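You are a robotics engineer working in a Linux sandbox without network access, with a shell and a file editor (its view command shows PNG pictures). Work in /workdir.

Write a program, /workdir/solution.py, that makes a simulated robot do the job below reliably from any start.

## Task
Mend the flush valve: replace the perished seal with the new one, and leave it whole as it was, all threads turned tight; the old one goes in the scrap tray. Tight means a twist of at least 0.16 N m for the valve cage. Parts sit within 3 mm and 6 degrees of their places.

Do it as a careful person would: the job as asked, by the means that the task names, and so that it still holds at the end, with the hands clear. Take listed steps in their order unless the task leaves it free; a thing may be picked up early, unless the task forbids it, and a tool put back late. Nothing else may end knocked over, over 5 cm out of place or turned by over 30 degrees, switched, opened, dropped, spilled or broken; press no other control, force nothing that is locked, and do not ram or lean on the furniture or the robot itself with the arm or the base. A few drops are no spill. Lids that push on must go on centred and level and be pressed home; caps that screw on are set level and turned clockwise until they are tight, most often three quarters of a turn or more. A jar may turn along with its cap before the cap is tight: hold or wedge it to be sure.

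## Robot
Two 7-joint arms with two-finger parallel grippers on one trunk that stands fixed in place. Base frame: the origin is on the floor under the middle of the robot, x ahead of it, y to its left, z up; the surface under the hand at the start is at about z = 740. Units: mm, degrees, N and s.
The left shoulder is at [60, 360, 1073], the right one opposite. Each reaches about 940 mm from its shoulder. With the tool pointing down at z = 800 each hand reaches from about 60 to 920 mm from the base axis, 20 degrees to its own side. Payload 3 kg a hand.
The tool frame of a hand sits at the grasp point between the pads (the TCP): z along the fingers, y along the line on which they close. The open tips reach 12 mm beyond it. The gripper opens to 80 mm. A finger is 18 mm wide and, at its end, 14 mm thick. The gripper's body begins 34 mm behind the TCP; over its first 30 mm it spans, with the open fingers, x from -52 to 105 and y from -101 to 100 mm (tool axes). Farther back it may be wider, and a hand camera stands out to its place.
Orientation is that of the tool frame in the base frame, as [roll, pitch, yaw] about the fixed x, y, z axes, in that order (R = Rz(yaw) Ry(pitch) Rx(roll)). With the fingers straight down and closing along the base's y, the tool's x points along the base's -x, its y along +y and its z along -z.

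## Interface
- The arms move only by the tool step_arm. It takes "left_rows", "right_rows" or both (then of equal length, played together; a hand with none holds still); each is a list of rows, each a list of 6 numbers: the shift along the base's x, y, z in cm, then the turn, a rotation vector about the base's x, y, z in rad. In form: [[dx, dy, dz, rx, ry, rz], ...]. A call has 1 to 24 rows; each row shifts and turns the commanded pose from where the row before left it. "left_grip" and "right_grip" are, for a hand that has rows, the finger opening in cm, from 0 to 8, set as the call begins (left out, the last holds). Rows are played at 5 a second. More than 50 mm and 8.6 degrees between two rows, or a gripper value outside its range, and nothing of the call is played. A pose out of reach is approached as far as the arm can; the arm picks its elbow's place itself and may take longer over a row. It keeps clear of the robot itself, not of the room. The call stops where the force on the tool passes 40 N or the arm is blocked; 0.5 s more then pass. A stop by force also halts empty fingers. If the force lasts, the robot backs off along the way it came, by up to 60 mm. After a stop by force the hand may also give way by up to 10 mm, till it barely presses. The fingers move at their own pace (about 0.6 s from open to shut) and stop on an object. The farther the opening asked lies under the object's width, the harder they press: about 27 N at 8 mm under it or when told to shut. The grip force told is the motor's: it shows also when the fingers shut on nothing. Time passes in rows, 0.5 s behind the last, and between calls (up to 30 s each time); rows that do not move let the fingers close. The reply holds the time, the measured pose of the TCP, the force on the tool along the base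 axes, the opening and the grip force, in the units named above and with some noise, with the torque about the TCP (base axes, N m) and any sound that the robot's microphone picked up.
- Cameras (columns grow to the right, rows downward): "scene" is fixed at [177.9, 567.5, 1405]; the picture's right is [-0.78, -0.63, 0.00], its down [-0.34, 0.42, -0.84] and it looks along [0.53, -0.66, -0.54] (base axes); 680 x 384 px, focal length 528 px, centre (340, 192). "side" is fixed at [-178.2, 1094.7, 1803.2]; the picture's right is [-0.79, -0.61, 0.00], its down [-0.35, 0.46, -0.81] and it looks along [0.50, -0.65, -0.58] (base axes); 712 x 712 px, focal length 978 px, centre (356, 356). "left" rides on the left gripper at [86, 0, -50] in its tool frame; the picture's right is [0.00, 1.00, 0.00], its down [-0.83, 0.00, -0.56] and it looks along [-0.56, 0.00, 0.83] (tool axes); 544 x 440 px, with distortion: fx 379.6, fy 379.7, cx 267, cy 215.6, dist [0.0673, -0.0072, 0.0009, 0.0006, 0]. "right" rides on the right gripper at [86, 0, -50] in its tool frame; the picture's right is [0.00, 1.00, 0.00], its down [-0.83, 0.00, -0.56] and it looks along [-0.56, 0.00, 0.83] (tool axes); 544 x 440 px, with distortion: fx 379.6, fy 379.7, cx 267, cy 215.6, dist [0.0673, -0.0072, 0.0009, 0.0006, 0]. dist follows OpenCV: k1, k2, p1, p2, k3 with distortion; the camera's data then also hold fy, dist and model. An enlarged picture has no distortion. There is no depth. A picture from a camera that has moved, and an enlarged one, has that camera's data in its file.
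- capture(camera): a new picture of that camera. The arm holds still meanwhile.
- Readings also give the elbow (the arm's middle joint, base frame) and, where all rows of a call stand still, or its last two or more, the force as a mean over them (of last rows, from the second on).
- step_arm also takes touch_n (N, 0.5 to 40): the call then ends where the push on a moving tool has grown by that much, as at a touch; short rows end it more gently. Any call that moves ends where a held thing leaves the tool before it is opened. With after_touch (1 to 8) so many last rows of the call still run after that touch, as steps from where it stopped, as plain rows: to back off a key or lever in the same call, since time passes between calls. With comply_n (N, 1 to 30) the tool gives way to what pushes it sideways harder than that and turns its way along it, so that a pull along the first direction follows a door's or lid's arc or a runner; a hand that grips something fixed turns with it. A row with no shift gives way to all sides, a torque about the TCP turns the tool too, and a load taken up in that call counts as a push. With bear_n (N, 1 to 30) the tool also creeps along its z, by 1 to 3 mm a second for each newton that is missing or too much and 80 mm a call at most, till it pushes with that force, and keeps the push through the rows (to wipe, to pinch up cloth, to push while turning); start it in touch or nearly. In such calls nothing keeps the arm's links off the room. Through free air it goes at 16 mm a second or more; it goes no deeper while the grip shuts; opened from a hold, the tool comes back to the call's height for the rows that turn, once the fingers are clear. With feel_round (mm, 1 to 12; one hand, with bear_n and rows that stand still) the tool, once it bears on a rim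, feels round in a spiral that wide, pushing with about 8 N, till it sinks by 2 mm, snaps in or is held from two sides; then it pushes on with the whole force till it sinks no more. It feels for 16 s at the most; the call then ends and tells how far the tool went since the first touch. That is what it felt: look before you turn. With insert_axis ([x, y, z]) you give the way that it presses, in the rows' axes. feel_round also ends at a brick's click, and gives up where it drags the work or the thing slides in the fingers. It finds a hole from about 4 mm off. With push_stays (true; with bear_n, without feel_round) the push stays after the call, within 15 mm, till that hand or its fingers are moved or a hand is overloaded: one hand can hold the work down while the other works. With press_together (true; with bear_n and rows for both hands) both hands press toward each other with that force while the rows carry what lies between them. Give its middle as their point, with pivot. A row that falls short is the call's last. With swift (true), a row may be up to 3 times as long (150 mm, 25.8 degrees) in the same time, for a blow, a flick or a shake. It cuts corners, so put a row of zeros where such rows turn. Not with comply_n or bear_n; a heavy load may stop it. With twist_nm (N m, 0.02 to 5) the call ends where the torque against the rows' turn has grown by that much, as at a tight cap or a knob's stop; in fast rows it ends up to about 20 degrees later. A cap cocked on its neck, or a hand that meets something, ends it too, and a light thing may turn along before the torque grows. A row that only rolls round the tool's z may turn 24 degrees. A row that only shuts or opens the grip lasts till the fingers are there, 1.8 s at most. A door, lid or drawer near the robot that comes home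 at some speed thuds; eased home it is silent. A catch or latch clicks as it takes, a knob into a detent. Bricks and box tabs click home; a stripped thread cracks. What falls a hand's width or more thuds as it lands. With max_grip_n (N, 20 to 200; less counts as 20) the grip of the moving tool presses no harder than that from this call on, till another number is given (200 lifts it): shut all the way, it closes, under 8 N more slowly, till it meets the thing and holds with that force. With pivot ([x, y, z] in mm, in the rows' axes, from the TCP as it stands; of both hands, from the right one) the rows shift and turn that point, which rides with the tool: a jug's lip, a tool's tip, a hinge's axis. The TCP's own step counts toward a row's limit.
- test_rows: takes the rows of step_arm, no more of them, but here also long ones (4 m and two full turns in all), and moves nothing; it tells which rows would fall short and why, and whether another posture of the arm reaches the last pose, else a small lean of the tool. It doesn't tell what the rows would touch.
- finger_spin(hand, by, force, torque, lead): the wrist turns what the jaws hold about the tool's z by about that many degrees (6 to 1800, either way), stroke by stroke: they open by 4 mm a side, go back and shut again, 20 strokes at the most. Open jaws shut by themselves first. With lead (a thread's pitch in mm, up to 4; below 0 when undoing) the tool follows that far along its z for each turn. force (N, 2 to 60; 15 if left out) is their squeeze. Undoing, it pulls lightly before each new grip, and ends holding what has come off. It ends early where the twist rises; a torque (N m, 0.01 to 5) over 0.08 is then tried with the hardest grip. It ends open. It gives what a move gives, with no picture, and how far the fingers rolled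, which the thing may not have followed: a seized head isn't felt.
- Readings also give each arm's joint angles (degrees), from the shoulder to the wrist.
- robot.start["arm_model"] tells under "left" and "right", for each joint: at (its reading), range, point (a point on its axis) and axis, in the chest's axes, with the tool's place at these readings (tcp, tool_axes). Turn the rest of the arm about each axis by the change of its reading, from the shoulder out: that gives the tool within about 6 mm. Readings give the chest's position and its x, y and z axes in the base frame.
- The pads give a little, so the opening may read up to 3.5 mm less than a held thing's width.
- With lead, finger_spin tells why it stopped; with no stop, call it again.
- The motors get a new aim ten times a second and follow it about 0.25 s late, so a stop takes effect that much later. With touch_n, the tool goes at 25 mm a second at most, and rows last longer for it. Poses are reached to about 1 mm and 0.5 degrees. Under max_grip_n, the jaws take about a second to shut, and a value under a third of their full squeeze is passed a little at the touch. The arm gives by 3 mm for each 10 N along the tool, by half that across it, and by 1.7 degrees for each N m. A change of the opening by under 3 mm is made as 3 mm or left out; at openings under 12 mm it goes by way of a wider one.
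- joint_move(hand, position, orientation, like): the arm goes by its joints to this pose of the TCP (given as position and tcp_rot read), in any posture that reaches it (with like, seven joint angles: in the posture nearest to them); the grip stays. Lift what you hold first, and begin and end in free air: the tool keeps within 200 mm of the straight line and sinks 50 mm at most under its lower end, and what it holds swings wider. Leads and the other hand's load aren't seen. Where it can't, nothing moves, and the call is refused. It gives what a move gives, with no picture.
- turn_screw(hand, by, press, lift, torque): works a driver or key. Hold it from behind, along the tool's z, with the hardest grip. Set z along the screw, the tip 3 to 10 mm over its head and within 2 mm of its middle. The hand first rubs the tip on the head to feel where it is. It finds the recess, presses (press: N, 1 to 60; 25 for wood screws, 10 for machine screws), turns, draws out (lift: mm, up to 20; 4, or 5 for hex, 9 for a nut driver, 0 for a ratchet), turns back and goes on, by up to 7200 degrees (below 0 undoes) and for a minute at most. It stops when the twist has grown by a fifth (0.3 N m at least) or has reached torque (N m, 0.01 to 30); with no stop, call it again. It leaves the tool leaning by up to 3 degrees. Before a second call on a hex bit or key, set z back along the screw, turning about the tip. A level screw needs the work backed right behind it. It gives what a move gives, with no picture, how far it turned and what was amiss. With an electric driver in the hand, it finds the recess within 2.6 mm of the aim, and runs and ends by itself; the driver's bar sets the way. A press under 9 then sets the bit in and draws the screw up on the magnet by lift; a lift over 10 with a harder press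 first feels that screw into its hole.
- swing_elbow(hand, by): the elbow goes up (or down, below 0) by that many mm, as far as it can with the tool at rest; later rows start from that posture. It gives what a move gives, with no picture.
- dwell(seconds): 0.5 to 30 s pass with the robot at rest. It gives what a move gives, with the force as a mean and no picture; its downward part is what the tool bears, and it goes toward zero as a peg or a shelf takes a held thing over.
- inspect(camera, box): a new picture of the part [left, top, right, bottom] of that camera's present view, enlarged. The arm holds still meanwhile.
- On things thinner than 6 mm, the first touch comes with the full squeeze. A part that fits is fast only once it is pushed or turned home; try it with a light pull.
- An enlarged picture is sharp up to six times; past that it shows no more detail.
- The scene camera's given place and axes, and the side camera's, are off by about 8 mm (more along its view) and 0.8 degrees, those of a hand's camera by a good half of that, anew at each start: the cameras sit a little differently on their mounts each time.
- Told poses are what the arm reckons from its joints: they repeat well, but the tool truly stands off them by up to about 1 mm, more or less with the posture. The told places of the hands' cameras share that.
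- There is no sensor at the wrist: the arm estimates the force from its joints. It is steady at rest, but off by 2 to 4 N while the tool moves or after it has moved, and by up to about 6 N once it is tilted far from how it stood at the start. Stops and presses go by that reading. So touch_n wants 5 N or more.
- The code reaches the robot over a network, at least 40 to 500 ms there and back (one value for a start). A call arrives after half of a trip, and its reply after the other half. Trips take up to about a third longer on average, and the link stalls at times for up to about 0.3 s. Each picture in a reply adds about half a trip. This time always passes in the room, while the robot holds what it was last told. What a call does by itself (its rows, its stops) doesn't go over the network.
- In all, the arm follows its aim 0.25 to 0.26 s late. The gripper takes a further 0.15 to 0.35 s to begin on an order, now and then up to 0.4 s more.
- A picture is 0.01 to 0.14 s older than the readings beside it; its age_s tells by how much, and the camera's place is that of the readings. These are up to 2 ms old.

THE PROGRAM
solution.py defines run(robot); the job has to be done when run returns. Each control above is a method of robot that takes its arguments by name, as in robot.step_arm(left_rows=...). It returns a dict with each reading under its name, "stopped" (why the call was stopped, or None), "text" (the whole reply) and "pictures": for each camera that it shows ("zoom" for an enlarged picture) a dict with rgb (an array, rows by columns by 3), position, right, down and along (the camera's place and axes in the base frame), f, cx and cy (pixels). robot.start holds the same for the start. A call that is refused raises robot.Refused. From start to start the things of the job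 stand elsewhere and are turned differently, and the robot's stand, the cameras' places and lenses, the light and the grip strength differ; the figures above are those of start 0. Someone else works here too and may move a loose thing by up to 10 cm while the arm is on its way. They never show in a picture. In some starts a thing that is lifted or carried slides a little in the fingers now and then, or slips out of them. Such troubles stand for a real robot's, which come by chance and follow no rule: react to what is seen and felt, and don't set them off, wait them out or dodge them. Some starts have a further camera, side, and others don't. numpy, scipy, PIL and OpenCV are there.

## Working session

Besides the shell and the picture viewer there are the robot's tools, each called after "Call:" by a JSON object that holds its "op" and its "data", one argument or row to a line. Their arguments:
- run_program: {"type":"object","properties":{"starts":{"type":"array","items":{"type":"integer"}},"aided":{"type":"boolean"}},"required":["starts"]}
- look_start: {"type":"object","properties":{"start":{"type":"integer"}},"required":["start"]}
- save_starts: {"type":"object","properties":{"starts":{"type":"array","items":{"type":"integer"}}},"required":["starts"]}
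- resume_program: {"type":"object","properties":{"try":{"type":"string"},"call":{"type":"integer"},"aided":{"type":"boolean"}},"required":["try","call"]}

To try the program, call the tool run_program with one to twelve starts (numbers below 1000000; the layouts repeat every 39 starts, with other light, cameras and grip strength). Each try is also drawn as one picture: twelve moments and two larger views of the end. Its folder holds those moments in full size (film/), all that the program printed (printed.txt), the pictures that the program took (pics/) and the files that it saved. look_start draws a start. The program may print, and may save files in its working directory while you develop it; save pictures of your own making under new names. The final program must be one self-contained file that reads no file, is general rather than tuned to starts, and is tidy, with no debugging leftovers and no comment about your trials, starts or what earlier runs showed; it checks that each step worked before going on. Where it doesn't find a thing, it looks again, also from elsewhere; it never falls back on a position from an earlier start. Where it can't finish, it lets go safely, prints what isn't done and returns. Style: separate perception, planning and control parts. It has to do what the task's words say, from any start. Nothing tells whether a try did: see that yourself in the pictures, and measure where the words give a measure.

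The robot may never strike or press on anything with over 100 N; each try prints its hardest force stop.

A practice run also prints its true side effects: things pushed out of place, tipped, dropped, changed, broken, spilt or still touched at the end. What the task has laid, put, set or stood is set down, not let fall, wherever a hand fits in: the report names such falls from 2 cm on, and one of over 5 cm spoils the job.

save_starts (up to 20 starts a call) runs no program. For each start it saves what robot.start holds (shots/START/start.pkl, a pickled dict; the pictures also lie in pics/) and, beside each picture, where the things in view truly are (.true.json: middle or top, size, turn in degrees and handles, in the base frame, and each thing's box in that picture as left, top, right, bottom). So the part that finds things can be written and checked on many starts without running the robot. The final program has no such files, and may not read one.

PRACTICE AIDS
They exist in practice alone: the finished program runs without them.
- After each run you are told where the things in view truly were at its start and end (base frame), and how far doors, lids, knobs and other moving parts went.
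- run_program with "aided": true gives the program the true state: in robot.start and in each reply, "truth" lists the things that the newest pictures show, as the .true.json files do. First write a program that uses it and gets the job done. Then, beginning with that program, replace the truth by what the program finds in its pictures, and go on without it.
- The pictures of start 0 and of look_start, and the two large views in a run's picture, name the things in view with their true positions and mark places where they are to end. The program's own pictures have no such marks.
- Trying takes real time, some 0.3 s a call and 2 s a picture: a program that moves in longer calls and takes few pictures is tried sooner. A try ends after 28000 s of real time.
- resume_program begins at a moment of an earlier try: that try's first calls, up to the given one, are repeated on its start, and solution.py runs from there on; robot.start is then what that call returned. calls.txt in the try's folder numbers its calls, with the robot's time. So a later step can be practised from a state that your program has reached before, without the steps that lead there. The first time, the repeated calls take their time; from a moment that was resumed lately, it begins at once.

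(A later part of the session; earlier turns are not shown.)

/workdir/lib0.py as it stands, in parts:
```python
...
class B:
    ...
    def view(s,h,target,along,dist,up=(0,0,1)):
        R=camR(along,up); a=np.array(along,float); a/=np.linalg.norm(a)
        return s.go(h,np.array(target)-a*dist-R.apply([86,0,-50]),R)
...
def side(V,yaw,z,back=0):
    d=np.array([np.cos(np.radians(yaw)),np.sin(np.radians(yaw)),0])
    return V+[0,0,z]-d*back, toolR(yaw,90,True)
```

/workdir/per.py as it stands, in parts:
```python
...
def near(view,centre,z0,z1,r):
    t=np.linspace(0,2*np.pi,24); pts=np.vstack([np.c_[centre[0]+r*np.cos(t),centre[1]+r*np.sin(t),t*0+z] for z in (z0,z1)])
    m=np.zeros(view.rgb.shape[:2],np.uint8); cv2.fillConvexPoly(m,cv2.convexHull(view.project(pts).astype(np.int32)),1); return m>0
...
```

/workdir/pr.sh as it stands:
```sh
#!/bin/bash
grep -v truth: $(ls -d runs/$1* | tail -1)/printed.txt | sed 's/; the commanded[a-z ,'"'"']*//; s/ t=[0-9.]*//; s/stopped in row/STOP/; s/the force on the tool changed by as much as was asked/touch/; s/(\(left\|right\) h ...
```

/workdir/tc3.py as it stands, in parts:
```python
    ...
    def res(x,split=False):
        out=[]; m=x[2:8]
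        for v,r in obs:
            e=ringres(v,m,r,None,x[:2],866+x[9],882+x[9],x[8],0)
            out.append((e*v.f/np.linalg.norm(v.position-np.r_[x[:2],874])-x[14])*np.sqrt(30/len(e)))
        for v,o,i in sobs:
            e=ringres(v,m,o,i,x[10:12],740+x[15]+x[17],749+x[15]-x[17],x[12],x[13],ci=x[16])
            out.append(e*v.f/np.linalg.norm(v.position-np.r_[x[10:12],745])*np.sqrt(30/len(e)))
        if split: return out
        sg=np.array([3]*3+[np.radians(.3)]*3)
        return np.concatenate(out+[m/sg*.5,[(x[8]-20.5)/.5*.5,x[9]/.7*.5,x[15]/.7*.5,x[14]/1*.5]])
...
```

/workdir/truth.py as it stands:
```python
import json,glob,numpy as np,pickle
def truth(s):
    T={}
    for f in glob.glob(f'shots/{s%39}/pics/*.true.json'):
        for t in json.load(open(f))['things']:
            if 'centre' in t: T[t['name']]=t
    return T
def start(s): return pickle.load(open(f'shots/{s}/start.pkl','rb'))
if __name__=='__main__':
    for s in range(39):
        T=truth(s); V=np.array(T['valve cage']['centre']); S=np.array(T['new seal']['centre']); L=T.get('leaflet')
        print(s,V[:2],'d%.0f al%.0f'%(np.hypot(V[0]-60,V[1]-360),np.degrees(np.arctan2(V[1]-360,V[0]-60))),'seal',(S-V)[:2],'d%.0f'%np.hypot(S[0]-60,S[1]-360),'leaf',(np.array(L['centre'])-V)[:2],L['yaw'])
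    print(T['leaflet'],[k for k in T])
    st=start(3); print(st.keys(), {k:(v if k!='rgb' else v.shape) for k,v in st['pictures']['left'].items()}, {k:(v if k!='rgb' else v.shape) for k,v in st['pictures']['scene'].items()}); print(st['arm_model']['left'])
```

```bash
cd /workdir && bash pr.sh 014 | cut -c1-190 | sed -n '1,17p;76,95p'; grep -h "stopped\|STOP\|left the" runs/014_start0/printed.txt | cut -c150-420 | head
```

```text
[1]  r p=[449.5,-400.5,1099.6] yd=0.0 tl=0.1 F=[-0.3,-0.1,1.6] M=[0.08,-0.06,0.08] w=80.0 g=0.0  liftube[710,-20,856]y-90t0 valcage[710,-20,819]y-90t0
[2] joint_move l p=[663.6,79.9,1039.6] yd=114.7 tl=90.0 F=[0.6,7.0,5.0] M=[0.4,0.37,-0.45] w=80.0 g=0.1  liftube[710,-20,856]y-90t0 valcage[710,-20,819]y-90t0
   joints left [-29.7,24.8,46.9,120.5,113.0,53.3,27.8] elbow [248.9,399.1,1336.2]
[3]  l p=[673.3,62.2,848.4] yd=114.6 tl=90.1 F=[1.1,5.5,6.1] M=[0.54,0.34,-0.55] w=80.0 g=0.0  liftube[710,-20,856]y-90t0 valcage[710,-20,819]y-90t0
[4]  l p=[710.8,-20.0,848.1] yd=114.7 tl=90.0 F=[1.4,5.5,5.7] M=[0.45,0.39,-0.41] w=80.0 g=0.0  liftube[710,-20,856]y-90t0 valcage[710,-20,819]y-90t0
[7]  l p=[709.6,-19.8,848.4] yd=141.7 tl=89.9 F=[-3.9,5.7,5.4] M=[0.35,0.35,-0.45] w=54.7 g=27.0  liftube[710,-20,856]y-90t0 valcage[710,-20,820]y-43t0
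   joints left [-11.2,59.9,42.5,101.4,154.1,51.0,-22.0] elbow [369.0,364.9,1179.1]
[48] pull10 l p=[709.8,-19.9,849.6] yd=141.7 tl=89.8 F=[-1.7,2.5,-1.1] M=[0.46,0.42,-0.6] w=54.5 g=26.9  liftube[710,-20,856]y-90t0 valcage[710,-20,825]y74t0
[54] pull11 l p=[710.9,-20.2,853.0] yd=141.5 tl=89.9 F=[0.6,7.1,3.5] M=[0.19,0.56,-0.7] w=54.5 g=26.7  liftube[710,-20,856]y-90t0 valcage[711,-20,828]y122t0
[56]  l p=[711.0,-19.9,850.1] yd=141.5 tl=89.9 F=[0.2,6.9,3.9] M=[0.2,0.52,-0.64] w=78.4 g=0.1  liftube[710,-20,856]y-90t0 valcage[710,-20,825]y122t0
[58]  l p=[673.3,61.4,849.6] yd=114.4 tl=90.1 F=[0.4,5.4,4.7] M=[0.45,0.46,-0.4] w=78.4 g=0.0  liftube[710,-20,856]y-90t0 valcage[710,-20,825]y122t0
[59]  l p=[665.2,80.3,1041.3] yd=114.7 tl=90.0 F=[1.7,5.7,4.1] M=[0.24,0.31,-0.49] w=78.4 g=0.1  liftube[710,-20,856]y-90t0 valcage[710,-20,825]y122t0
[60] joint_move l p=[590.3,180.7,1049.7] yd=-44.9 tl=0.2 F=[0.7,-0.9,-1.3] M=[0.18,0.09,0.07] w=78.4 g=0.1  liftube[710,-20,856]y-90t0 valcage[710,-20,825]y122t0
   joints left [-38.5,5.9,58.5,117.9,-5.8,58.9,-22.0] elbow [163.0,352.0,1383.1]
[61] joint_move r p=[600.1,-19.8,1040.0] yd=-179.9 tl=90.0 F=[-0.3,-0.1,0.4] M=[0.3,-0.07,0.25] w=80.0 g=0.1  liftube[710,-20,856]y-90t0 valcage[710,-20,825]y122t0
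   joints right [57.7,11.9,-16.3,129.7,-130.2,60.0,-26.2] elbow [156.1,-252.1,1365.8]
[62]  r p=[619.9,-20.1,904.1] yd=-179.9 tl=90.0 F=[0.6,1.1,0.2] M=[0.35,-0.03,0.03] w=80.0 g=0.0  liftube[710,-20,856]y-90t0 valcage[710,-20,825]y122t0
[166] tight10 l p=[709.9,-19.6,854.0] yd=95.7 tl=90.0 F=[2.8,4.1,1.7] M=[0.32,0.18,-0.31] w=55.2 g=26.5  valcage[710,-20,819]y-27t0
[171] tight11 l p=[709.8,-19.4,855.6] yd=108.9 tl=90.0 F=[1.8,4.2,3.4] M=[0.22,0.28,-0.36] w=54.7 g=26.8 STOP 17  the torque grew by the amount asked[710,-20,819]y-58t0
[172] proof l p=[709.8,-19.5,855.6] yd=107.4 tl=90.0 F=[-0.5,3.5,3.2] M=[0.21,0.22,0.3] w=54.7 g=27.4  valcage[710,-20,819]y-60t0
[173]  l p=[710.1,-19.5,855.6] yd=106.4 tl=90.0 F=[1.2,4.0,2.8] M=[0.23,0.4,-0.29] w=71.8 g=0.0  valcage[710,-20,819]y-59t0
twist 0.59
[175]  l p=[672.4,61.5,848.3] yd=115.1 tl=90.0 F=[1.3,6.7,4.8] M=[0.21,0.32,-0.51] w=77.7 g=0.1  valcage[710,-20,819]y-59t0
[176]  l p=[664.1,79.2,1039.9] yd=115.0 tl=89.9 F=[-0.1,4.2,5.1] M=[0.47,0.4,-0.29] w=77.7 g=0.0  valcage[710,-20,819]y-59t0
[177] joint_move l p=[590.2,180.3,1050.2] yd=-45.1 tl=0.2 F=[1.4,-0.1,-3.1] M=[-0.03,0.15,-0.05] w=77.7 g=0.1  valcage[710,-20,819]y-59t0
   joints left [-37.4,6.0,57.4,117.6,-5.7,59.4,-22.3] elbow [164.0,352.0,1382.9]
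[178]  l p=[499.0,399.9,1099.7] yd=0.4 tl=0.2 F=[0.4,-1.3,-0.3] M=[0.2,0.06,-0.03] w=77.7 g=0.0  perseal[570,-10,744]y-89t0
[179]  r p=[570.1,-10.2,899.3] yd=-0.2 tl=0.3 F=[-1.3,-1.4,1.0] M=[0.28,-0.07,0.02] w=59.8 g=0.1  perseal[570,-10,744]y-89t0
[181]  r p=[570.4,-9.9,753.2] yd=-0.2 tl=0.3 F=[1.0,-1.0,1.1] M=[0.18,0.16,0.12] w=72.0 g=0.0  perseal[570,-10,744]y-89t0
[183]  r p=[570.2,-10.0,753.7] yd=0.4 tl=0.3 F=[0.9,-1.5,0.9] M=[0.17,0.13,0.04] w=52.4 g=1.8  perseal[570,-10,745]y-89t0
[184]  r p=[569.9,-10.2,799.5] yd=0.4 tl=0.3 F=[0.2,-1.5,-1.2] M=[0.26,0.03,0.04] w=52.2 g=1.0  perseal[570,-10,789]y-89t0
[185]  r p=[569.9,-288.6,800.1] yd=-0.1 tl=0.2 F=[0.1,0.3,-1.1] M=[0.18,0.08,0.1] w=52.2 g=0.8  perseal[570,-289,790]y-90t0
[186]  r p=[685.0,-289.6,799.4] yd=-0.1 tl=0.3 F=[-1.3,-1.2,-0.8] M=[0.18,-0.18,0.11] w=52.2 g=1.1  perseal[685,-290,789]y-90t0
[187]  r p=[685.4,-288.5,758.6] yd=-0.1 tl=0.2 F=[-1.2,-2.3,4.0] M=[0.49,-0.03,0.12] w=52.4 g=1.7  perseal[685,-289,748]y-90t0
[188]  r p=[684.5,-289.3,757.6] yd=-0.1 tl=0.2 F=[0.6,-1.6,1.1] M=[0.32,0.08,0.17] w=66.5 g=0.2  perseal[685,-289,748]y-90t0
[189]  r p=[685.0,-290.0,949.1] yd=-0.1 tl=0.2 F=[0.5,-1.5,-0.8] M=[0.22,0.11,0.03] w=66.5 g=0.0  perseal[685,-289,748]y-90t0
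hing left the tool; the commanded pose is now the measured one newseal[538,46,744]y26t0 liftube[568,-200,837]y-105t0 perseal[709,-21,815]y-89t2
 on the tool changed by as much as was asked; the commanded pose now lies on the row's line, as far along as the tool got newseal[710,-20,801]y17t0 liftube[569,-200,837]y-105t0 perseal[570,-10,744]y-89t0
 the torque grew by the amount asked; the commanded pose is now the measured one valcage[710,-20,819]y-58t0
```

```bash
mkdir -p /workdir/src && cd /workdir && cat > src/a_head.py <<'E'
"""Replace the seal of a flush valve.

The left hand unscrews the cage from the side. The right hand lifts cage, float,
tube, stop ring and button off as one stack and holds it aside, while the left
hand swaps the seals. The stack goes back and is screwed tight, and the right
hand lays the old seal in the scrap tray.

Lengths are in mm and in the base frame unless said otherwise, angles in degrees.
"""
import warnings
from collections import namedtuple

import cv2
import numpy as np
from scipy import ndimage
from scipy.optimize import least_squares
from scipy.spatial.transform import Rotation

# ------------------------------------------------------------------ the parts

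Ring = namedtuple("Ring", "outer inner height chamfer channel")

TABLE = 740.0
STOP_RING = Ring(outer=20.7, inner=None, height=16.0, chamfer=0.0, channel=1)
SEAL = Ring(outer=27.9, inner=19.0, height=9.0, chamfer=0.75, channel=0)
TRAY_SIZE = (130.0, 100.0)

# Heights of the middle of a part, or of the place where it is gripped.
SEAL_ON_TABLE = TABLE + 4.5
SEAL_IN_TRAY = TABLE + 8.5
SEAL_ON_SEAT = TABLE + 60.5
CAGE_GRIP = TABLE + 108.0
STOP_RING_HEIGHT = TABLE + 134.0
TUBE_GRIP = TABLE + 164.0
OVERHEAD = TABLE + 300.0

CAGE_WIDTH = 55.0
TUBE_WIDTH = 25.0
THREAD_PITCH = 4.0
STACK_HANG = 146.0  # from the grip on the tube down to the foot of the hanging cage

# The valve's body as (x range, y range, top) and (x, y, radius, top), from its axis.
PLATE = ((-58, 58), (-116, 62), TABLE + 31)
POSTS = ((0, 0, 34, TABLE + 47), (0, 0, 28, TABLE + 65), (0, -80, 12, TABLE + 147))

# The hand's camera in the tool frame.
CAMERA_AT = np.array([86.0, 0.0, -50.0])
CAMERA_LOOKS = np.array([-0.56, 0.0, 0.83])

UP = np.array([0.0, 0.0, 1.0])


class Trouble(Exception):
    """A step could not be done."""


def at(place, z):
    """The point at height z over a place."""
    return np.array([place[0], place[1], z], float)


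def apart(a, b):
    """Distance between two places, heights aside."""
    return float(np.hypot(a[0] - b[0], a[1] - b[1]))


def heading_vector(heading):
    return np.array([np.cos(np.radians(heading)), np.sin(np.radians(heading)), 0.0])


E
cat > src/b_perception.py <<'E'
# ----------------------------------------------------------------- perception

class View:
    """A picture with its camera; mount is the correction of the camera's told pose."""

    def __init__(self, picture, mount=None):
        self.mount = np.zeros(6) if mount is None else mount
        self.told_position = np.array(picture["position"], float)
        self.told_axes = np.column_stack([picture[k] for k in ("right", "down", "along")])
        self.focal = float(picture["f"])
        self.lens = np.array([[self.focal, 0, picture["cx"]],
                              [0, picture.get("fy", self.focal), picture["cy"]], [0, 0, 1]], float)
        self.distortion = np.array(picture.get("dist", np.zeros(5)), float)
        self.rgb = cv2.GaussianBlur(np.asarray(picture["rgb"], np.float32), (0, 0), 0.8)
        self.log = np.log(self.rgb + 8)

    def pose(self, mount=None):
        mount = self.mount if mount is None else mount
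        return (self.told_position + self.told_axes @ mount[:3],
                self.told_axes @ Rotation.from_rotvec(mount[3:]).as_matrix())

    def rays(self, pixels):
        """Directions through pixels, in the camera's own frame."""
        if len(pixels) == 0:
            return np.zeros((0, 3))
        pixels = np.asarray(pixels, float).reshape(-1, 1, 2)
        flat = cv2.undistortPoints(pixels, self.lens, self.distortion)[:, 0]
        return np.column_stack([flat, np.ones(len(flat))])

    def places(self, pixels, z):
        """Where the rays through pixels meet the height z."""
        eye, axes = self.pose()
        way = self.rays(pixels) @ axes.T
        return eye + way * ((z - eye[2]) / np.minimum(way[:, 2], -1e-3))[:, None]

    def project(self, points):
        eye, axes = self.pose()
        local = (points - eye) @ axes
        depth = np.maximum(local[..., 2], 0.7 * np.hypot(local[..., 0], local[..., 1]) + 1e-6)
        x, y = local[..., 0] / depth, local[..., 1] / depth
        k1, k2, p1, p2, k3 = self.distortion
        r2 = x * x + y * y
        gain = 1 + r2 * (k1 + r2 * (k2 + r2 * k3))
        bent = np.stack([x * gain + 2 * p1 * x * y + p2 * (r2 + 2 * x * x),
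                         y * gain + p1 * (r2 + 2 * y * y) + 2 * p2 * x * y], -1)
        return bent * np.diag(self.lens)[:2] + self.lens[:2, 2]

    def sample(self, image, points, outside=0.0):
        """The values of an image of this view at a two-dimensional array of points."""
        pixels = self.project(points).astype(np.float32)
        return cv2.remap(image.astype(np.float32), pixels, None, cv2.INTER_LINEAR,
                         borderMode=cv2.BORDER_CONSTANT, borderValue=outside)

    def pixels_per_mm(self, point):
        return self.focal / np.linalg.norm(self.told_position - point)

    def purity(self, channel):
        """How far one colour channel stands above both others, as a log ratio."""
        return self.log[..., channel] - np.delete(self.log, channel, axis=2).max(axis=2)

    def bare_table(self):
        """Mask of the pixels that have the greenish colour of the table top."""
        red, green, blue = cv2.split(cv2.GaussianBlur(self.log, (0, 0), 1.5))
        tint = green - red
        greenish = (tint > np.percentile(tint, 75) - 0.085) & (blue - green < 0.12)
        return greenish & (green > np.median(green[greenish]) - 0.7)


def grid(centre, half, cell, z):
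    """A square of points at height z; the first index runs along x."""
    steps = np.arange(-half, half + cell / 2, cell)
    x, y = np.meshgrid(centre[0] + steps, centre[1] + steps, indexing="ij")
    return np.stack([x, y, np.full_like(x, z)], -1)


def disc(radius):
    return cv2.getStructuringElement(cv2.MORPH_ELLIPSE, (2 * radius + 1, 2 * radius + 1))


def is_free(view, spot, radius):
    """Whether the view shows bare table all round a spot."""
    points = grid(spot, radius, 3.0, TABLE)
    inside = np.linalg.norm(points - at(spot, TABLE), axis=-1) <= radius
    return view.sample(view.bare_table(), points)[inside].mean() > 0.97


def spot_stop_rings(view):
    """Places of the green things that are as wide as the stop ring, the likeliest first."""
    mask = (view.purity(STOP_RING.channel) > 0.24).astype(np.uint8)
    count, labels = cv2.connectedComponents(cv2.dilate(mask, disc(3)))
    found = []
    for label in range(1, count):
        pixels = np.argwhere((labels == label) & (mask > 0))[:, ::-1]
        if len(pixels) < 12:
            continue
        places = view.places(pixels, STOP_RING_HEIGHT)
        middle = places.mean(axis=0)
        across = np.cross(UP, middle - view.pose()[0])
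        width = np.ptp(places @ across) / (np.linalg.norm(across) + 1e-9)
        if 31 < width < 52:
            found.append((abs(width - 2 * STOP_RING.outer), middle))
    return [middle for _, middle in sorted(found, key=lambda f: f[0])]


def spot_seal(view, new, z, near, within=400.0):
    """Place of the red seal (new) or the brown one that lies flat at height z, or None.

    Either is a ring that is warmer in colour than its hole and its surroundings.
    """
    cell = 2.0
    points = grid(near, within + 44, cell, z + SEAL.height / 2)
    warmth = view.log[..., 0] - (view.log[..., 1] + view.log[..., 2]) / 2
    top_view = view.sample(warmth, points, outside=float(np.median(warmth)))
    x, y, _ = np.moveaxis(grid((0, 0), 42, cell, 0), -1, 0)
    radius, angle = np.hypot(x, y), np.arctan2(y, x)

    def mean_over(region):
        return cv2.filter2D(top_view, -1, (region / region.sum()).astype(np.float32))

    wall = (radius > 20.5) & (radius < 26.5)
    sector = np.floor(angle * 4 / np.pi).astype(int) % 8
    sectors = np.sort([mean_over(wall & (sector == k)) for k in range(8)], axis=0)
    level = sectors[1:5].mean(axis=0)
    score = level - np.maximum(mean_over(radius < 12), mean_over((radius > 35) & (radius < 41)))
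    score[(sectors[4] > 0.6) != new] = 0
    score[np.linalg.norm(points[..., :2] - near[:2], axis=-1) > within] = 0
    best = np.unravel_index(np.argmax(score), score.shape)
    if score[best] < (0.6 if new else 0.08):
        return None
    peak = (score > 0.9 * score[best]) & (np.linalg.norm(points - points[best], axis=-1) < 8)
    return at(points[peak].mean(axis=0), z)


def spot_tray(view, near):
    """Middle of the dark scrap tray and the heading of its long sides, or None."""
    points = grid(near, 400, 2.0, TABLE + 12)
    table = view.bare_table()
    dark = view.log[..., 1] < np.median(view.log[..., 1][table]) - 0.45
    mask = (view.sample(dark & ~table, points) > 0.5).astype(np.uint8)
    mask = cv2.morphologyEx(cv2.morphologyEx(mask, cv2.MORPH_CLOSE, disc(2)), cv2.MORPH_OPEN, disc(2))
    for contour in cv2.findContours(mask, cv2.RETR_EXTERNAL, cv2.CHAIN_APPROX_SIMPLE)[0]:
        corners = points[contour[:, 0, 1], contour[:, 0, 0], :2].astype(np.float32)
        middle, (length, breadth), heading = cv2.minAreaRect(corners)
        if length < breadth:
            length, breadth, heading = breadth, length, heading + 90
        excess = np.subtract((length, breadth), TRAY_SIZE)
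        if np.all((excess > -10) & (excess < 30)) and cv2.contourArea(corners) > 0.8 * length * breadth:
            return at(middle, TABLE), heading
    return None


class Outline:
    """The edges of a green or red ring in one view, traced near where it is expected."""

    def __init__(self, view, ring, centre, slack, hole=False):
        self.view, self.ring = view, ring
        rim = [centre + heading_vector(a) * (ring.outer + slack) + UP * z * (ring.height + slack) / 2
               for a in range(0, 360, 15) for z in (-1, 1)]
        region = np.zeros(view.log.shape[:2], np.uint8)
        cv2.fillConvexPoly(region, cv2.convexHull(view.project(np.array(rim)).astype(np.int32)), 1)
        mask = region * (view.purity(ring.channel) > (0.55 if ring is SEAL else 0.3))
        mask = cv2.morphologyEx(mask, cv2.MORPH_OPEN, disc(1))
        contours, family = cv2.findContours(mask, cv2.RETR_CCOMP, cv2.CHAIN_APPROX_NONE)
        self.outer = self.inner = np.zeros((0, 3))
        if not contours:
            return
        points = np.vstack(contours)[:, 0]
        hull = cv2.convexHull(points)
        on_hull = [cv2.pointPolygonTest(hull, (float(u), float(v)), True) < 1.2 for u, v in points]
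        self.outer = self._trace(points[on_hull])
        holes = [c for c, links in zip(contours, family[0]) if links[3] >= 0]
        if hole and holes:
            self.inner = self._trace(max(holes, key=cv2.contourArea)[:, 0])

    def _trace(self, pixels):
        """Rays through the points near these pixels where the ring's colour has half faded."""
        rows, columns = self.view.log.shape[:2]
        pixels = pixels[np.all((pixels > 5) & (pixels < [columns - 6, rows - 6]), axis=1)]
        colour = 1.5 * self.view.rgb[..., self.ring.channel] - 0.5 * self.view.rgb.sum(axis=2)
        slopes = np.gradient(cv2.GaussianBlur(colour, (0, 0), 1.5))
        outward = -np.column_stack([s[pixels[:, 1], pixels[:, 0]] for s in slopes[::-1]])
        outward /= np.linalg.norm(outward, axis=1, keepdims=True) + 1e-9
        steps = np.arange(-3.375, 5.5, 0.25)
        line = pixels[:, None] + outward[:, None] * steps[:, None]
        profile = ndimage.map_coordinates(colour, [line[..., 1], line[..., 0]], order=1, mode="nearest")
        inside, outside = profile[:, :4].mean(axis=1)[:, None], profile[:, -4:].mean(axis=1)[:, None]
        share = np.clip((profile - outside) / np.maximum(inside - outside, 1), 0, 1)
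        return self.view.rays(pixels + outward * (-3.5 + 0.25 * share.sum(axis=1))[:, None])

    def is_whole(self, centre):
        """Whether enough of the ring shows to measure it."""
        return len(self.outer) > 1.8 * self.ring.outer * self.view.pixels_per_mm(centre)

    def misfit(self, centre, frame=np.eye(3), mount=None, growth=0.0):
        """Distances of the edges from those of a ring at centre; frame maps into the ring's axes."""
        eye, axes = self.view.pose(mount)
        eye = frame @ (eye - centre)

        def cuts(rays, half):
            way = rays @ (frame @ axes).T
            return [eye[:2] + way[:, :2] * ((z - eye[2]) / way[:, 2])[:, None] for z in (half, -half)]

        top, bottom = cuts(self.outer, self.ring.height / 2)
        chord = bottom - top
        share = np.clip(-(top * chord).sum(axis=1) / ((chord * chord).sum(axis=1) + 1e-9), 0, 1)
        errors = np.linalg.norm(top + chord * share[:, None], axis=1) - self.ring.outer - growth
        if len(self.inner):
            ends = cuts(self.inner, self.ring.height / 2 - self.ring.chamfer)
            errors = np.r_[errors, np.linalg.norm(ends, axis=2).max(axis=0) - self.ring.inner + growth]
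        return errors


Fit = namedtuple("Fit", "centre normal error")


def robust_fit(residuals, start, scale):
    rough = least_squares(residuals, start, x_scale=scale, loss="soft_l1", max_nfev=40)
    return least_squares(residuals, rough.x, x_scale=scale, loss="cauchy", max_nfev=40).x


def fit_ring(outline, centre, loose=(10, 10, 0.01), lean=0.01, squeeze=None):
    """Pose of a traced ring, or None where too little of it shows.

    loose and lean are how far its place and its slant may differ from the expected ones;
    squeeze is the direction in which the fingers flatten it, and their opening.
    """
    if not outline.is_whole(centre):
        return None
    way, width = squeeze or (UP, 2 * outline.ring.outer)
    spread = np.r_[loose, np.radians([lean, lean]), 0.01 if squeeze else 1e-4]
    weight = outline.view.pixels_per_mm(centre) * np.sqrt(30 / (len(outline.outer) + len(outline.inner)))

    def errors(x):
        stretch = np.eye(3) + np.outer(way, way) * (2 * outline.ring.outer / width - 1 + x[5])
        return outline.misfit(centre + x[:3], Rotation.from_rotvec([x[3], x[4], 0]).as_matrix().T @ stretch)

    x = robust_fit(lambda x: np.r_[errors(x) * weight, 0.5 * x / spread], np.zeros(6), spread)
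    return Fit(centre + x[:3], Rotation.from_rotvec([x[3], x[4], 0]).apply(UP),
               float(np.percentile(np.abs(errors(x)), 70)))


class Landmark:
    """A ring that stood still while one camera saw it from several places."""

    def __init__(self, ring, centre, loose=10.0):
        self.ring, self.outlines = ring, []
        self.centre, self.expected = np.array(centre), np.array(centre)
        self.spread = np.array([loose, loose, 0.7, 0.3 if ring is STOP_RING else 0.1])

    def add(self, view, slack):
        """Trace the ring in one more view; tells whether it was there."""
        outline = Outline(view, self.ring, self.centre, slack + 4, hole=self.ring is SEAL)
        fit = fit_ring(outline, self.centre, loose=(10, 10, 3))
        if fit is None or fit.error > 1.5 or apart(fit.centre, self.centre) > slack:
            return False
        self.outlines.append(outline)
        return True


def calibrate(mount, landmarks):
    """Adjust a camera's mount, and the landmarks' centres, till all its views agree."""
    spread = np.concatenate([[3.5] * 3, np.radians([0.3] * 3)] + [m.spread for m in landmarks])

    def residuals(x):
        parts = [0.5 * x / spread]
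        for mark, own in zip(landmarks, x[6:].reshape(-1, 4)):
            for outline in mark.outlines:
                errors = outline.misfit(mark.expected + own[:3], mount=x[:6], growth=own[3])
                parts.append(errors * outline.view.pixels_per_mm(mark.expected) * np.sqrt(30 / len(errors)))
        return np.concatenate(parts)

    start = np.concatenate([mount] + [np.r_[m.centre - m.expected, 0] for m in landmarks])
    x = robust_fit(residuals, start, spread)
    mount[:] = x[:6]
    for mark, own in zip(landmarks, x[6:].reshape(-1, 4)):
        mark.centre = mark.expected + own[:3]


E
cat src/a_head.py src/b_perception.py > /tmp/m.py; cat > tp.py <<'E'
import sys,json,glob,time; sys.path.insert(0,'/tmp')
from m import *
from truth import truth,start
np.set_printoptions(precision=1,suppress=True,linewidth=220)
def load(f,mount=None):
    p=json.load(open(f[:-4]+'.json')); p['rgb']=cv2.imread(f)[...,::-1].copy(); return View(p,mount)
if __name__=='__main__':
  for s in range(39):
    T=truth(s); V=np.array(T['stop ring']['centre']); S=np.array(T['new seal']['centre']); st=start(s); out=f'{s}'
    for cam in ('left','right','scene','side'):
        v=View(st['pictures'][cam]); out+=f' |{cam[:2]} '+' '.join('%.0f'%apart(g,V) for g in spot_stop_rings(v))
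    for cam in ('left','right'):
        v=View(st['pictures'][cam]); 
        n=spot_seal(v,True,SEAL_ON_TABLE,V); o=spot_seal(v,False,SEAL_ON_TABLE,V)
        out+=f' |{cam[:2]} new '+('-' if n is None else '%.0f'%apart(n,S))+' old '+('-' if o is None else str((o-V)[:2]))
    t=spot_tray(v,V+[0,-200,0]); out+=' |tray '+('-' if t is None else f'{(t[0]-V-[-25,-270,0])[:2]} {t[1]:.0f}')
    print(out)
E
time python3 tp.py
```

```text
0 |le 2 315 |ri 7 |sc 8 |si 16 |le new - old - |ri new - old [-169.3   66. ] |tray [1. 5.] 90
1 |le 13 297 |ri 12 |sc 17 |si 27 |le new 8 old [ 58. 186.] |ri new - old - |tray [-1. -4.] 90
2 |le 8 |ri 3 |sc 14 |si 7 |le new 3 old [-58. 161.] |ri new - old - |tray [ 7. -2.] 90
3 |le  |ri 10 |sc 30 |si 4 |le new 7 old [-20. 254.] |ri new - old - |tray [-2. -5.] 90
4 |le 305 |ri  |sc 25 |si 2 |le new 1 old [-64. 102.] |ri new - old - |tray [ 5. -5.] 90
5 |le 304 |ri  |sc 24 |si 11 |le new 2 old [ 12. 232.] |ri new - old - |tray [ 7.8 -5. ] 89
6 |le 19 |ri 5 |sc 9 |si 16 |le new 8 old [-168.   90.] |ri new - old - |tray [ 2.8 -1.5] 89
7 |le  |ri  |sc 19 |si 8 |le new 5 old [ 16. 168.] |ri new - old - |tray [-2.  0.] 90
8 |le 18 |ri  |sc 33 |si 9 241 |le new 7 old [-34. 202.] |ri new - old - |tray [-4. -3.] 90
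9 |le 14 |ri 12 |sc 10 |si 19 |le new 7 old [-110.   76.] |ri new - old - |tray -
10 |le 13 |ri 15 |sc 53 |si 8 |le new 4 old [-106.  118.] |ri new 10 old [-118.  100.] |tray [-5.  1.] 90
11 |le 11 260 |ri  |sc 17 |si 7 |le new 7 old [-44. 152.] |ri new - old - |tray [1. 0.] 90
12 |le 4 178 |ri 11 |sc 16 |si 15 |le new 6 old [ 13. 165.] |ri new - old - |tray [11.9 -5.3] 91
13 |le 7 301 |ri  |sc 41 |si 6 |le new 6 old [-152.  -58.] |ri new 13 old [-156.  -54.] |tray [-7.  3.] 90
14 |le 10 |ri  |sc 2 |si 24 |le new 7 old [ 14. 178.] |ri new - old - |tray -
15 |le 9 |ri  |sc 15 |si 43 |le new 7 old [-12. 194.] |ri new - old - |tray [-3.  0.] 90
16 |le 334 |ri 10 |sc 36 |si 6 |le new 3 old [-84. 222.] |ri new - old - |tray [ 2. -3.] 90
17 |le 5 254 |ri 7 |sc 15 |si 19 |le new 2 old [-125.  282.] |ri new - old - |tray [6. 2.] 90
18 |le 10 |ri 25 |sc 7 |si 8 188 |le new - old - |ri new - old - |tray [ 8. -8.] 90
19 |le 321 |ri  |sc 13 |si 26 |le new 4 old [ -5. 221.] |ri new - old - |tray -
20 |le  |ri 9 |sc 16 |si 11 |le new 12 old [  0. 204.] |ri new - old - |tray [-3. -2.] 90
21 |le 8 267 |ri  |sc 39 |si 13 |le new 3 old [92. 12.] |ri new - old [94. -8.] |tray [ 5.8 -6. ] 91
22 |le 336 |ri  |sc 37 |si 7 |le new 1 old [ 10. 260.] |ri new - old - |tray [3. 5.] 90
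23 |le 15 |ri  |sc 5 |si 13 |le new - old [128. -56.] |ri new 11 old [134. -86.] |tray [-0. -7.] 90
24 |le 9 295 |ri 11 |sc 9 |si 16 |le new 8 old [ 54. 142.] |ri new 10 old [ 36. 138.] |tray [-4. -4.] 90
25 |le 257 |ri 6 |sc 11 |si 30 |le new 12 old [ 30. 214.] |ri new - old - |tray [ 5. -5.] 90
26 |le 18 |ri  |sc  |si 16 306 |le new 9 old - |ri new - old - |tray [ 5. -9.] 90
27 |le 12 |ri  |sc 13 |si 7 |le new 3 old [-196.  102.] |ri new - old - |tray [ 4. -3.] 90
28 |le 4 242 |ri 20 |sc 14 |si 18 220 |le new 6 old [-36. 156.] |ri new - old - |tray [ 1. -1.] 90
29 |le 12 |ri 15 |sc 26 |si 9 |le new 6 old [ 90. 132.] |ri new 11 old [ 70. 116.] |tray [-4. -2.] 90
30 |le 13 |ri  |sc 13 |si 17 |le new 8 old [-32. 174.] |ri new - old - |tray [-7. -4.] 90
31 |le 297 |ri 18 |sc 16 |si 13 |le new 6 old [ 60. 152.] |ri new - old [ 47. 127.] |tray [-2. -3.] 90
32 |le  |ri 11 |sc 14 |si 2 |le new 3 old [ -7. 170.] |ri new - old - |tray [-1. -5.] 90
33 |le 11 241 |ri  |sc 26 |si 17 |le new 3 old [-103.  250.] |ri new - old - |tray [4. 0.] 90
34 |le 12 321 |ri 26 |sc 20 |si 7 |le new 6 old [-166.    8.] |ri new 11 old [-172.   18.] |tray [-2.4  6.6] 91
35 |le  |ri 13 |sc 22 |si 14 |le new 9 old [ 32. 190.] |ri new 10 old - |tray [-1.  0.] 90
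36 |le 18 |ri  |sc 7 |si 2 226 |le new 8 old [-96. 152.] |ri new - old - |tray [0. 0.] 90
37 |le 8 |ri 5 |sc 10 |si 27 |le new 5 old [-37. 162.] |ri new - old [-37.3 151.3] |tray [11. -8.] 90
38 |le  |ri 7 |sc 15 |si 6 |le new 6 old [-16. 194.] |ri new - old - |tray [3. 0.] 90
real	0m37.762s
user	0m35.350s
sys	0m2.535s
```

```bash
cd /workdir && python3 - <<'E'
from tp import *
ims=[]
def over(v):
    im=v.rgb[...,::-1].astype(np.uint8).copy(); m=v.bare_table(); im[m]=(im[m]*0.6+[0,0,100]).astype(np.uint8); return cv2.resize(im,(408,330))
for s,c in [(9,'right'),(14,'right'),(19,'right'),(23,'left'),(21,'left'),(18,'left'),(26,'left'),(29,'left'),(24,'left'),(31,'left')]:
    ims.append(over(View(start(s)['pictures'][c])))
for s in (7,11,12,15,18,23,25,27):
    fs=sorted(glob.glob(f'runs/015_start{s}/pics/*left.png')); ims.append(over(load(fs[1])))
ims.append(over(load('runs/014_start0/pics/091_left.png')));ims.append(over(load('runs/014_start0/pics/104_left.png')))
cv2.imwrite('/tmp/a.png',np.vstack([np.hstack(ims[i:i+5]) for i in range(0,20,5)]))
E
```

```text
(no output)
```

View /tmp/a.png

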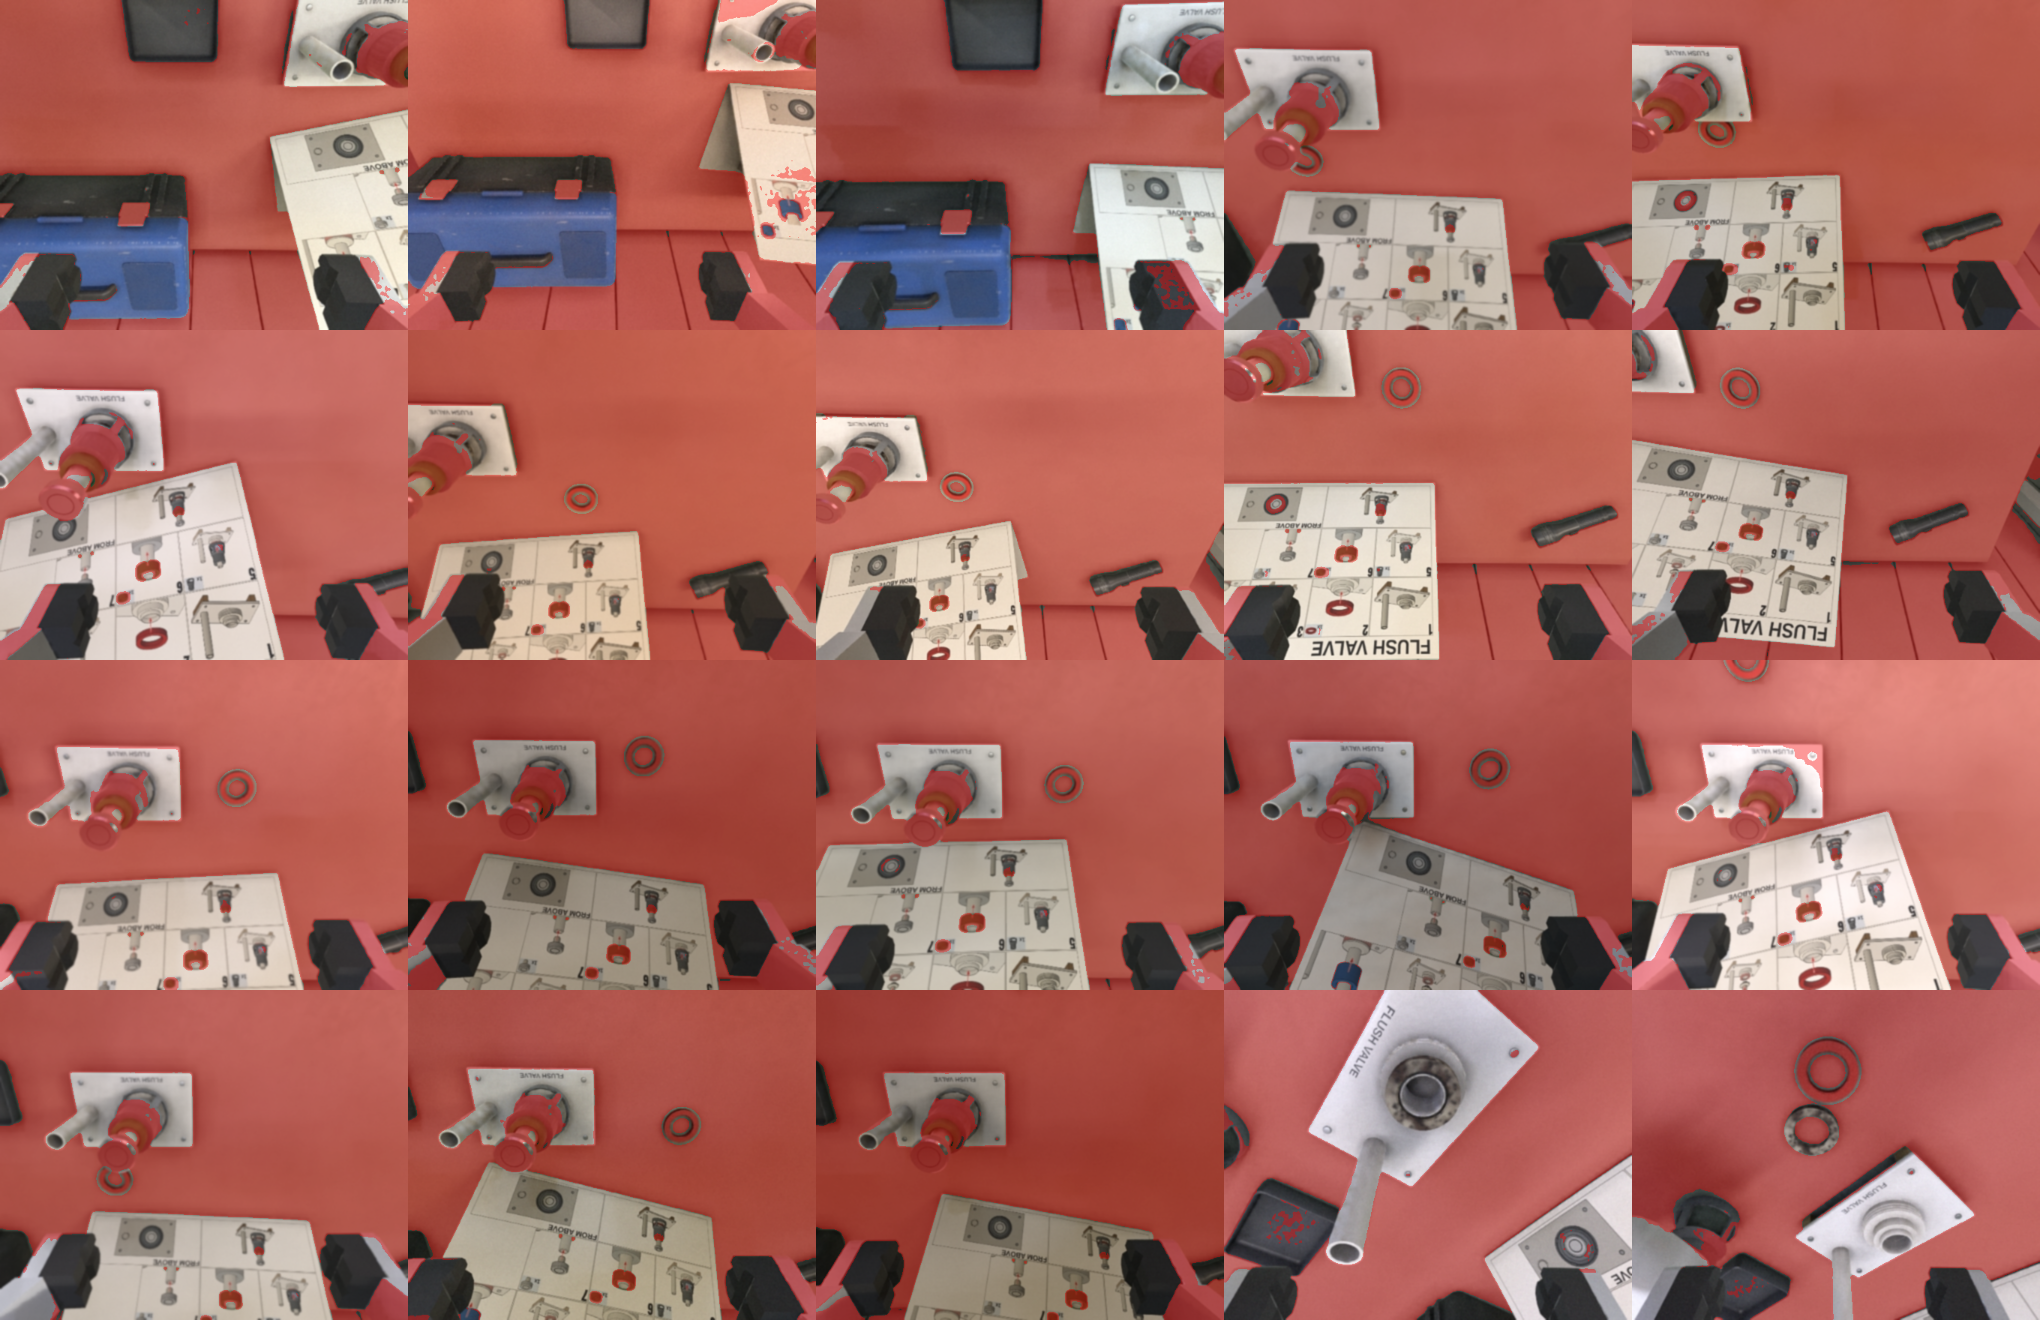

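```bash
cd /workdir && python3 - <<'E'
s=open('src/b_perception.py').read()
s=s.replace('''        greenish = (tint > np.percentile(tint, 75) - 0.085) & (blue - green < 0.12)
        return greenish & (green > np.median(green[greenish]) - 0.7)
''','''        greenish = (tint > np.percentile(tint, 75) - 0.085) & (blue - green < 0.12)
        mask = greenish & (green > np.median(green[greenish]) - 0.7) & (self.rgb.min(axis=2) < 240)
        _, labels, stats, _ = cv2.connectedComponentsWithStats(mask.astype(np.uint8))
        return mask & (stats[:, cv2.CC_STAT_AREA] > 3000)[labels]
''')
s=s.replace('''    top_view = view.sample(warmth, points, outside=float(np.median(warmth)))
''','''    usual = float(np.median(warmth))
    if not new:
        warmth[cv2.dilate((view.purity(SEAL.channel) > 0.55).astype(np.uint8), disc(4)) > 0] = usual
    top_view = view.sample(warmth, points, outside=usual)
''')
s=s.replace('''    level = sectors[1:5].mean(axis=0)
    score = level - np.maximum(mean_over(radius < 12), mean_over((radius > 35) & (radius < 41)))
    score[(sectors[4] > 0.6) != new] = 0
''','''    ground = np.maximum(mean_over(radius < 12), mean_over((radius > 35) & (radius < 41)))
    score = sectors[1:5].mean(axis=0) - ground
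''')
s=s.replace("np.median(view.log[..., 1][table]) - 0.45","np.median(view.log[..., 1][table]) - 0.35")
s=s.replace('''def spot_seal(view''','''def rank_stop_rings(views):
    """Places of the stop ring as guessed from several views; the best agreed and nearest first."""
    guesses = [guess for view in views for guess in spot_stop_rings(view)]
    ranked = []
    for guess in sorted(guesses, key=lambda g: (-sum(apart(g, o) < 55 for o in guesses), g[0])):
        if all(apart(guess, other) > 55 for other in ranked):
            ranked.append(np.median([o for o in guesses if apart(guess, o) < 55], axis=0))
    return ranked


def spot_seal(view''')
open('src/b_perception.py','w').write(s)
E
cat > src/c_planning.py <<'E'
# ------------------------------------------------------------------- planning

Pose = namedtuple("Pose", "position rotation")
Grip = namedtuple("Grip", "pose tilt")

OPEN_FOR_SEAL = 69.0


def attitude(heading, tilt=0.0, spin=0.0):
    """The tool pointing down, tilted toward a heading and then spun about its own axis."""
    return Rotation.from_euler("ZYZ", [heading, 180 - tilt, spin], degrees=True)


def side_pose(axis, heading, z, back=0.0):
    """The tool level, camera on top, pointing at an upright axis from some way back."""
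    return Pose(at(axis, z) - back * heading_vector(heading), attitude(heading, 90, 180))


def grip_pose(centre, heading, tilt):
    """The fingers astride a flat seal, their tips just above what it lies on."""
    rise = 12 * np.cos(np.radians(tilt)) + 6 * abs(np.sin(np.radians(tilt))) - 3
    return Pose(centre + rise * UP, attitude(heading, tilt))


def raised(pose, by):
    return Pose(pose.position + by * UP, pose.rotation)


def between(a, b, share):
    turn = (b.rotation * a.rotation.inv()).as_rotvec()
    return Pose(a.position + share * (b.position - a.position), Rotation.from_rotvec(share * turn) * a.rotation)


def hand_underside():
    """Points on the underside of the open hand with its camera, in the tool frame."""
    gap = OPEN_FOR_SEAL / 2
    faces = [((-20, 20), (-101, 101), -34), ((-32, 32), (-101, 101), -62), ((-53, -20), (-21, 21), -54),
             ((90, 106), (-23, 23), -35), ((64, 116), (-23, 23), -55), ((20, 70), (-12, 12), -72),
             ((-55, 55), (-55, 55), -105)]
    for side in (1, -1):
        for thickness, z in ((14, 12), (20, -12), (27, -30)):
            faces.append(((-9, 9), (side * gap, side * (gap + thickness)), z))
    return np.array([(x, y, z) for xs, ys, z in faces
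                     for x in np.linspace(*xs, int(abs(xs[1] - xs[0])) // 8 + 2)
                     for y in np.linspace(*ys, int(abs(ys[1] - ys[0])) // 8 + 2)])


HAND_UNDERSIDE = hand_underside()


class Reach:
    """What one arm can reach, judged by the distance from its shoulder to its wrist."""

    FLANGE, WRIST_OFFSET, LONGEST = 207.0, 88.0, 702.0

    def __init__(self, shoulder):
        self.shoulder = shoulder

    def bearing(self, place):
        return float(np.degrees(np.arctan2(place[1] - self.shoulder[1], place[0] - self.shoulder[0])))

    def stretch(self, pose):
        axis = pose.rotation.apply(UP)
        flange = pose.position - self.FLANGE * axis - self.shoulder
        along = flange @ axis
        return np.hypot(along, np.linalg.norm(flange - along * axis) - self.WRIST_OFFSET)

    def allows(self, pose):
        return self.stretch(pose) < self.LONGEST

    def gaze(self, target, heading, height, tilt=0):
        """A pose at this height whose camera looks at the target, tilted more where reach needs it."""
        for more in range(tilt, 36, 5):
            rotation = attitude(heading, more)
            eye, looks = rotation.apply(CAMERA_AT), rotation.apply(CAMERA_LOOKS)
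            pose = Pose(target - eye - looks * (target[2] - eye[2] - height) / looks[2], rotation)
            if self.allows(pose):
                break
        return pose


class Terrain:
    """Heights of what stands on the table round the valve.

    The valve is known by its shape. Whatever else hides the table is taken to rise
    steeply from its outline.
    """

    CELL, HALF, STEEPNESS, TALLEST = 2.0, 520.0, 1.8, 270.0
    MARGINS = (16, 12, 8, 5, 3)

    def __init__(self, valve):
        self.valve = valve
        self.points = grid(valve, self.HALF, self.CELL, TABLE)
        self.bare = self.box(valve, *PLATE[:2], border=8)
        self.levels = {}

    def circle(self, centre, radius):
        return np.linalg.norm(self.points[..., :2] - centre[:2], axis=-1) <= radius

    def box(self, origin, xs, ys, heading=0.0, border=0.0):
        offset = self.points - origin
        x, y = offset @ heading_vector(heading), offset @ heading_vector(heading + 90)
        return (x > xs[0] - border) & (x < xs[1] + border) & (y > ys[0] - border) & (y < ys[1] + border)

    def add(self, view):
        """Note where a hand's camera sees bare table, past its own fingers and past the stack."""
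        mask = view.bare_table()
        mask[int(0.7 * len(mask)):] = False
        eye = view.pose()[0]
        sight = (eye - self.points)[..., :2] * 195 / (eye[2] - TABLE)
        offset = (self.valve - self.points)[..., :2]
        share = np.clip((offset * sight).sum(axis=-1) / ((sight * sight).sum(axis=-1) + 1e-9), 0, 1)
        past_stack = np.linalg.norm(offset - sight * share[..., None], axis=-1) > 36
        self.bare |= (view.sample(mask, self.points) > 0.5) & past_stack

    def is_bare(self, spot, radius):
        return self.bare[self.circle(spot, radius)].mean() > 0.98

    def update(self, seals=(), target=None, stack=None):
        """Work the heights out anew.

        seals lie in the way; target is a seal to be picked up; stack is None while the
        stack stands on the valve, else the place and heading at which the right hand holds it.
        """
        hidden = ~self.bare
        if target is not None:
            hidden &= ~self.circle(target, 38)
        hidden = cv2.morphologyEx(hidden.astype(np.uint8), cv2.MORPH_OPEN, disc(2))
        rise = np.minimum(cv2.distanceTransform(hidden, cv2.DIST_L2, 5) * self.CELL * self.STEEPNESS, self.TALLEST)
        heights = np.where(hidden > 0, TABLE + rise, 0).astype(np.float32)
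        solids = [(self.box(self.valve, *PLATE[:2]), PLATE[2])]
        solids += [(self.circle(self.valve + [x, y, 0], radius), top) for x, y, radius, top in POSTS]
        solids += [(self.circle(seal, 30), TABLE + SEAL.height) for seal in seals]
        if stack is None:
            solids += [(self.circle(self.valve, 39), TABLE + 90), (self.circle(self.valve, 29), TABLE + 195)]
        else:
            place, heading = stack
            solids += [(self.circle(place, 45), TABLE + 178),
                       (self.box(place, (-110, -30), (-103, 103), heading), TABLE + 178),
                       (self.box(place, (-330, -30), (-60, 60), heading), TABLE + 260)]
        for region, top in solids:
            heights[region] = np.maximum(heights[region], top)
        self.levels = {m: cv2.dilate(heights, disc(round(m / self.CELL))) + m for m in self.MARGINS}

    def clearance(self, poses):
        """How wide a margin the hand keeps in all these poses."""
        points = np.vstack([p.position + p.rotation.apply(HAND_UNDERSIDE) for p in poses])
        cells = np.round((points[:, :2] - self.points[0, 0, :2]) / self.CELL).astype(int)
        rows, columns = np.clip(cells, 0, len(self.points) - 1).T
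        return next((m for m in self.MARGINS if np.all(points[:, 2] > self.levels[m][rows, columns])), 0)

    def route(self, start, goal):
        """The lowest way up, across and down that keeps well clear."""
        for z in TABLE + np.array([0, 55, 95, 130, 175, 225, 300]):
            a, b = (raised(p, max(z - p.position[2], 0)) for p in (start, goal))
            if self.clearance([between(a, b, s) for s in np.linspace(0, 1, 30)]) >= 12:
                break
        return [a] * (z > start.position[2] + 1) + [b] * (z > goal.position[2] + 1) + [goal]


def plan_grip(terrain, reach, centre, tilts, heading=None):
    """The best way to stand astride a seal, or None; tilts come in order of preference."""
    bearing = reach.bearing(centre)
    liked = bearing if heading is None else heading
    best, best_score = None, -np.inf
    for rank, tilt in enumerate(tilts):
        for turn in range(-100, 101, 5):
            pose = grip_pose(centre, bearing + turn, tilt)
            if not (reach.allows(pose) and reach.allows(raised(pose, 80))):
                continue
            margin = terrain.clearance([raised(pose, by) for by in (0, 40, 80)])
            score = margin - 0.03 * abs(bearing + turn - liked) - (7 + rank) * (rank > 0)
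            if margin and score > best_score:
                best, best_score = Grip(pose, tilt), score
        if best_score > 8:
            break
    return best


def plan_rest(terrain, left, right, tilt, other):
    """A free place on the table for a seal, within reach of both hands if may be, and the grip there."""
    offsets = [(x, y) for x in (-125, -160, -195) for y in range(-30, 181, 30)]
    offsets += [(x, y) for x in (-80, -30) for y in (150, 200, 250)]

    def drawback(place):
        handy = right.allows(grip_pose(place, right.bearing(place), 10))
        return apart(place, terrain.valve) + 500 * (not handy)

    for place in sorted((at(terrain.valve + [x, y, 0], SEAL_ON_TABLE) for x, y in offsets), key=drawback):
        if terrain.is_bare(place, 50) and (other is None or apart(place, other) > 110):
            grip = plan_grip(terrain, left, place, [tilt], heading=-50)
            if grip and terrain.clearance([grip.pose]) >= 12:
                return place, grip
    raise Trouble("there is no free place to lay a seal down")


def plan_park(view, reach, valve, seal):
    """A free place and a heading for the right hand to hold the stack at, away from the new seal."""
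    heading = -15.0
    places = [valve + [x, y, 0] for x, y in
              ((-140, -190), (-145, -230), (-150, -270), (-190, -190), (-190, -250), (-110, -170), (-150, -330))]
    places = [p for p in places if reach.stretch(side_pose(p, heading, TUBE_GRIP)) > 265 and is_free(view, p, 48)]
    if not places:
        raise Trouble("there is no free place to hold the stack")
    return max(places, key=lambda p: min(apart(p, seal), 220)), heading


E
cat > src/d_control.py <<'E'
# -------------------------------------------------------------------- control

STILL = np.zeros(6)

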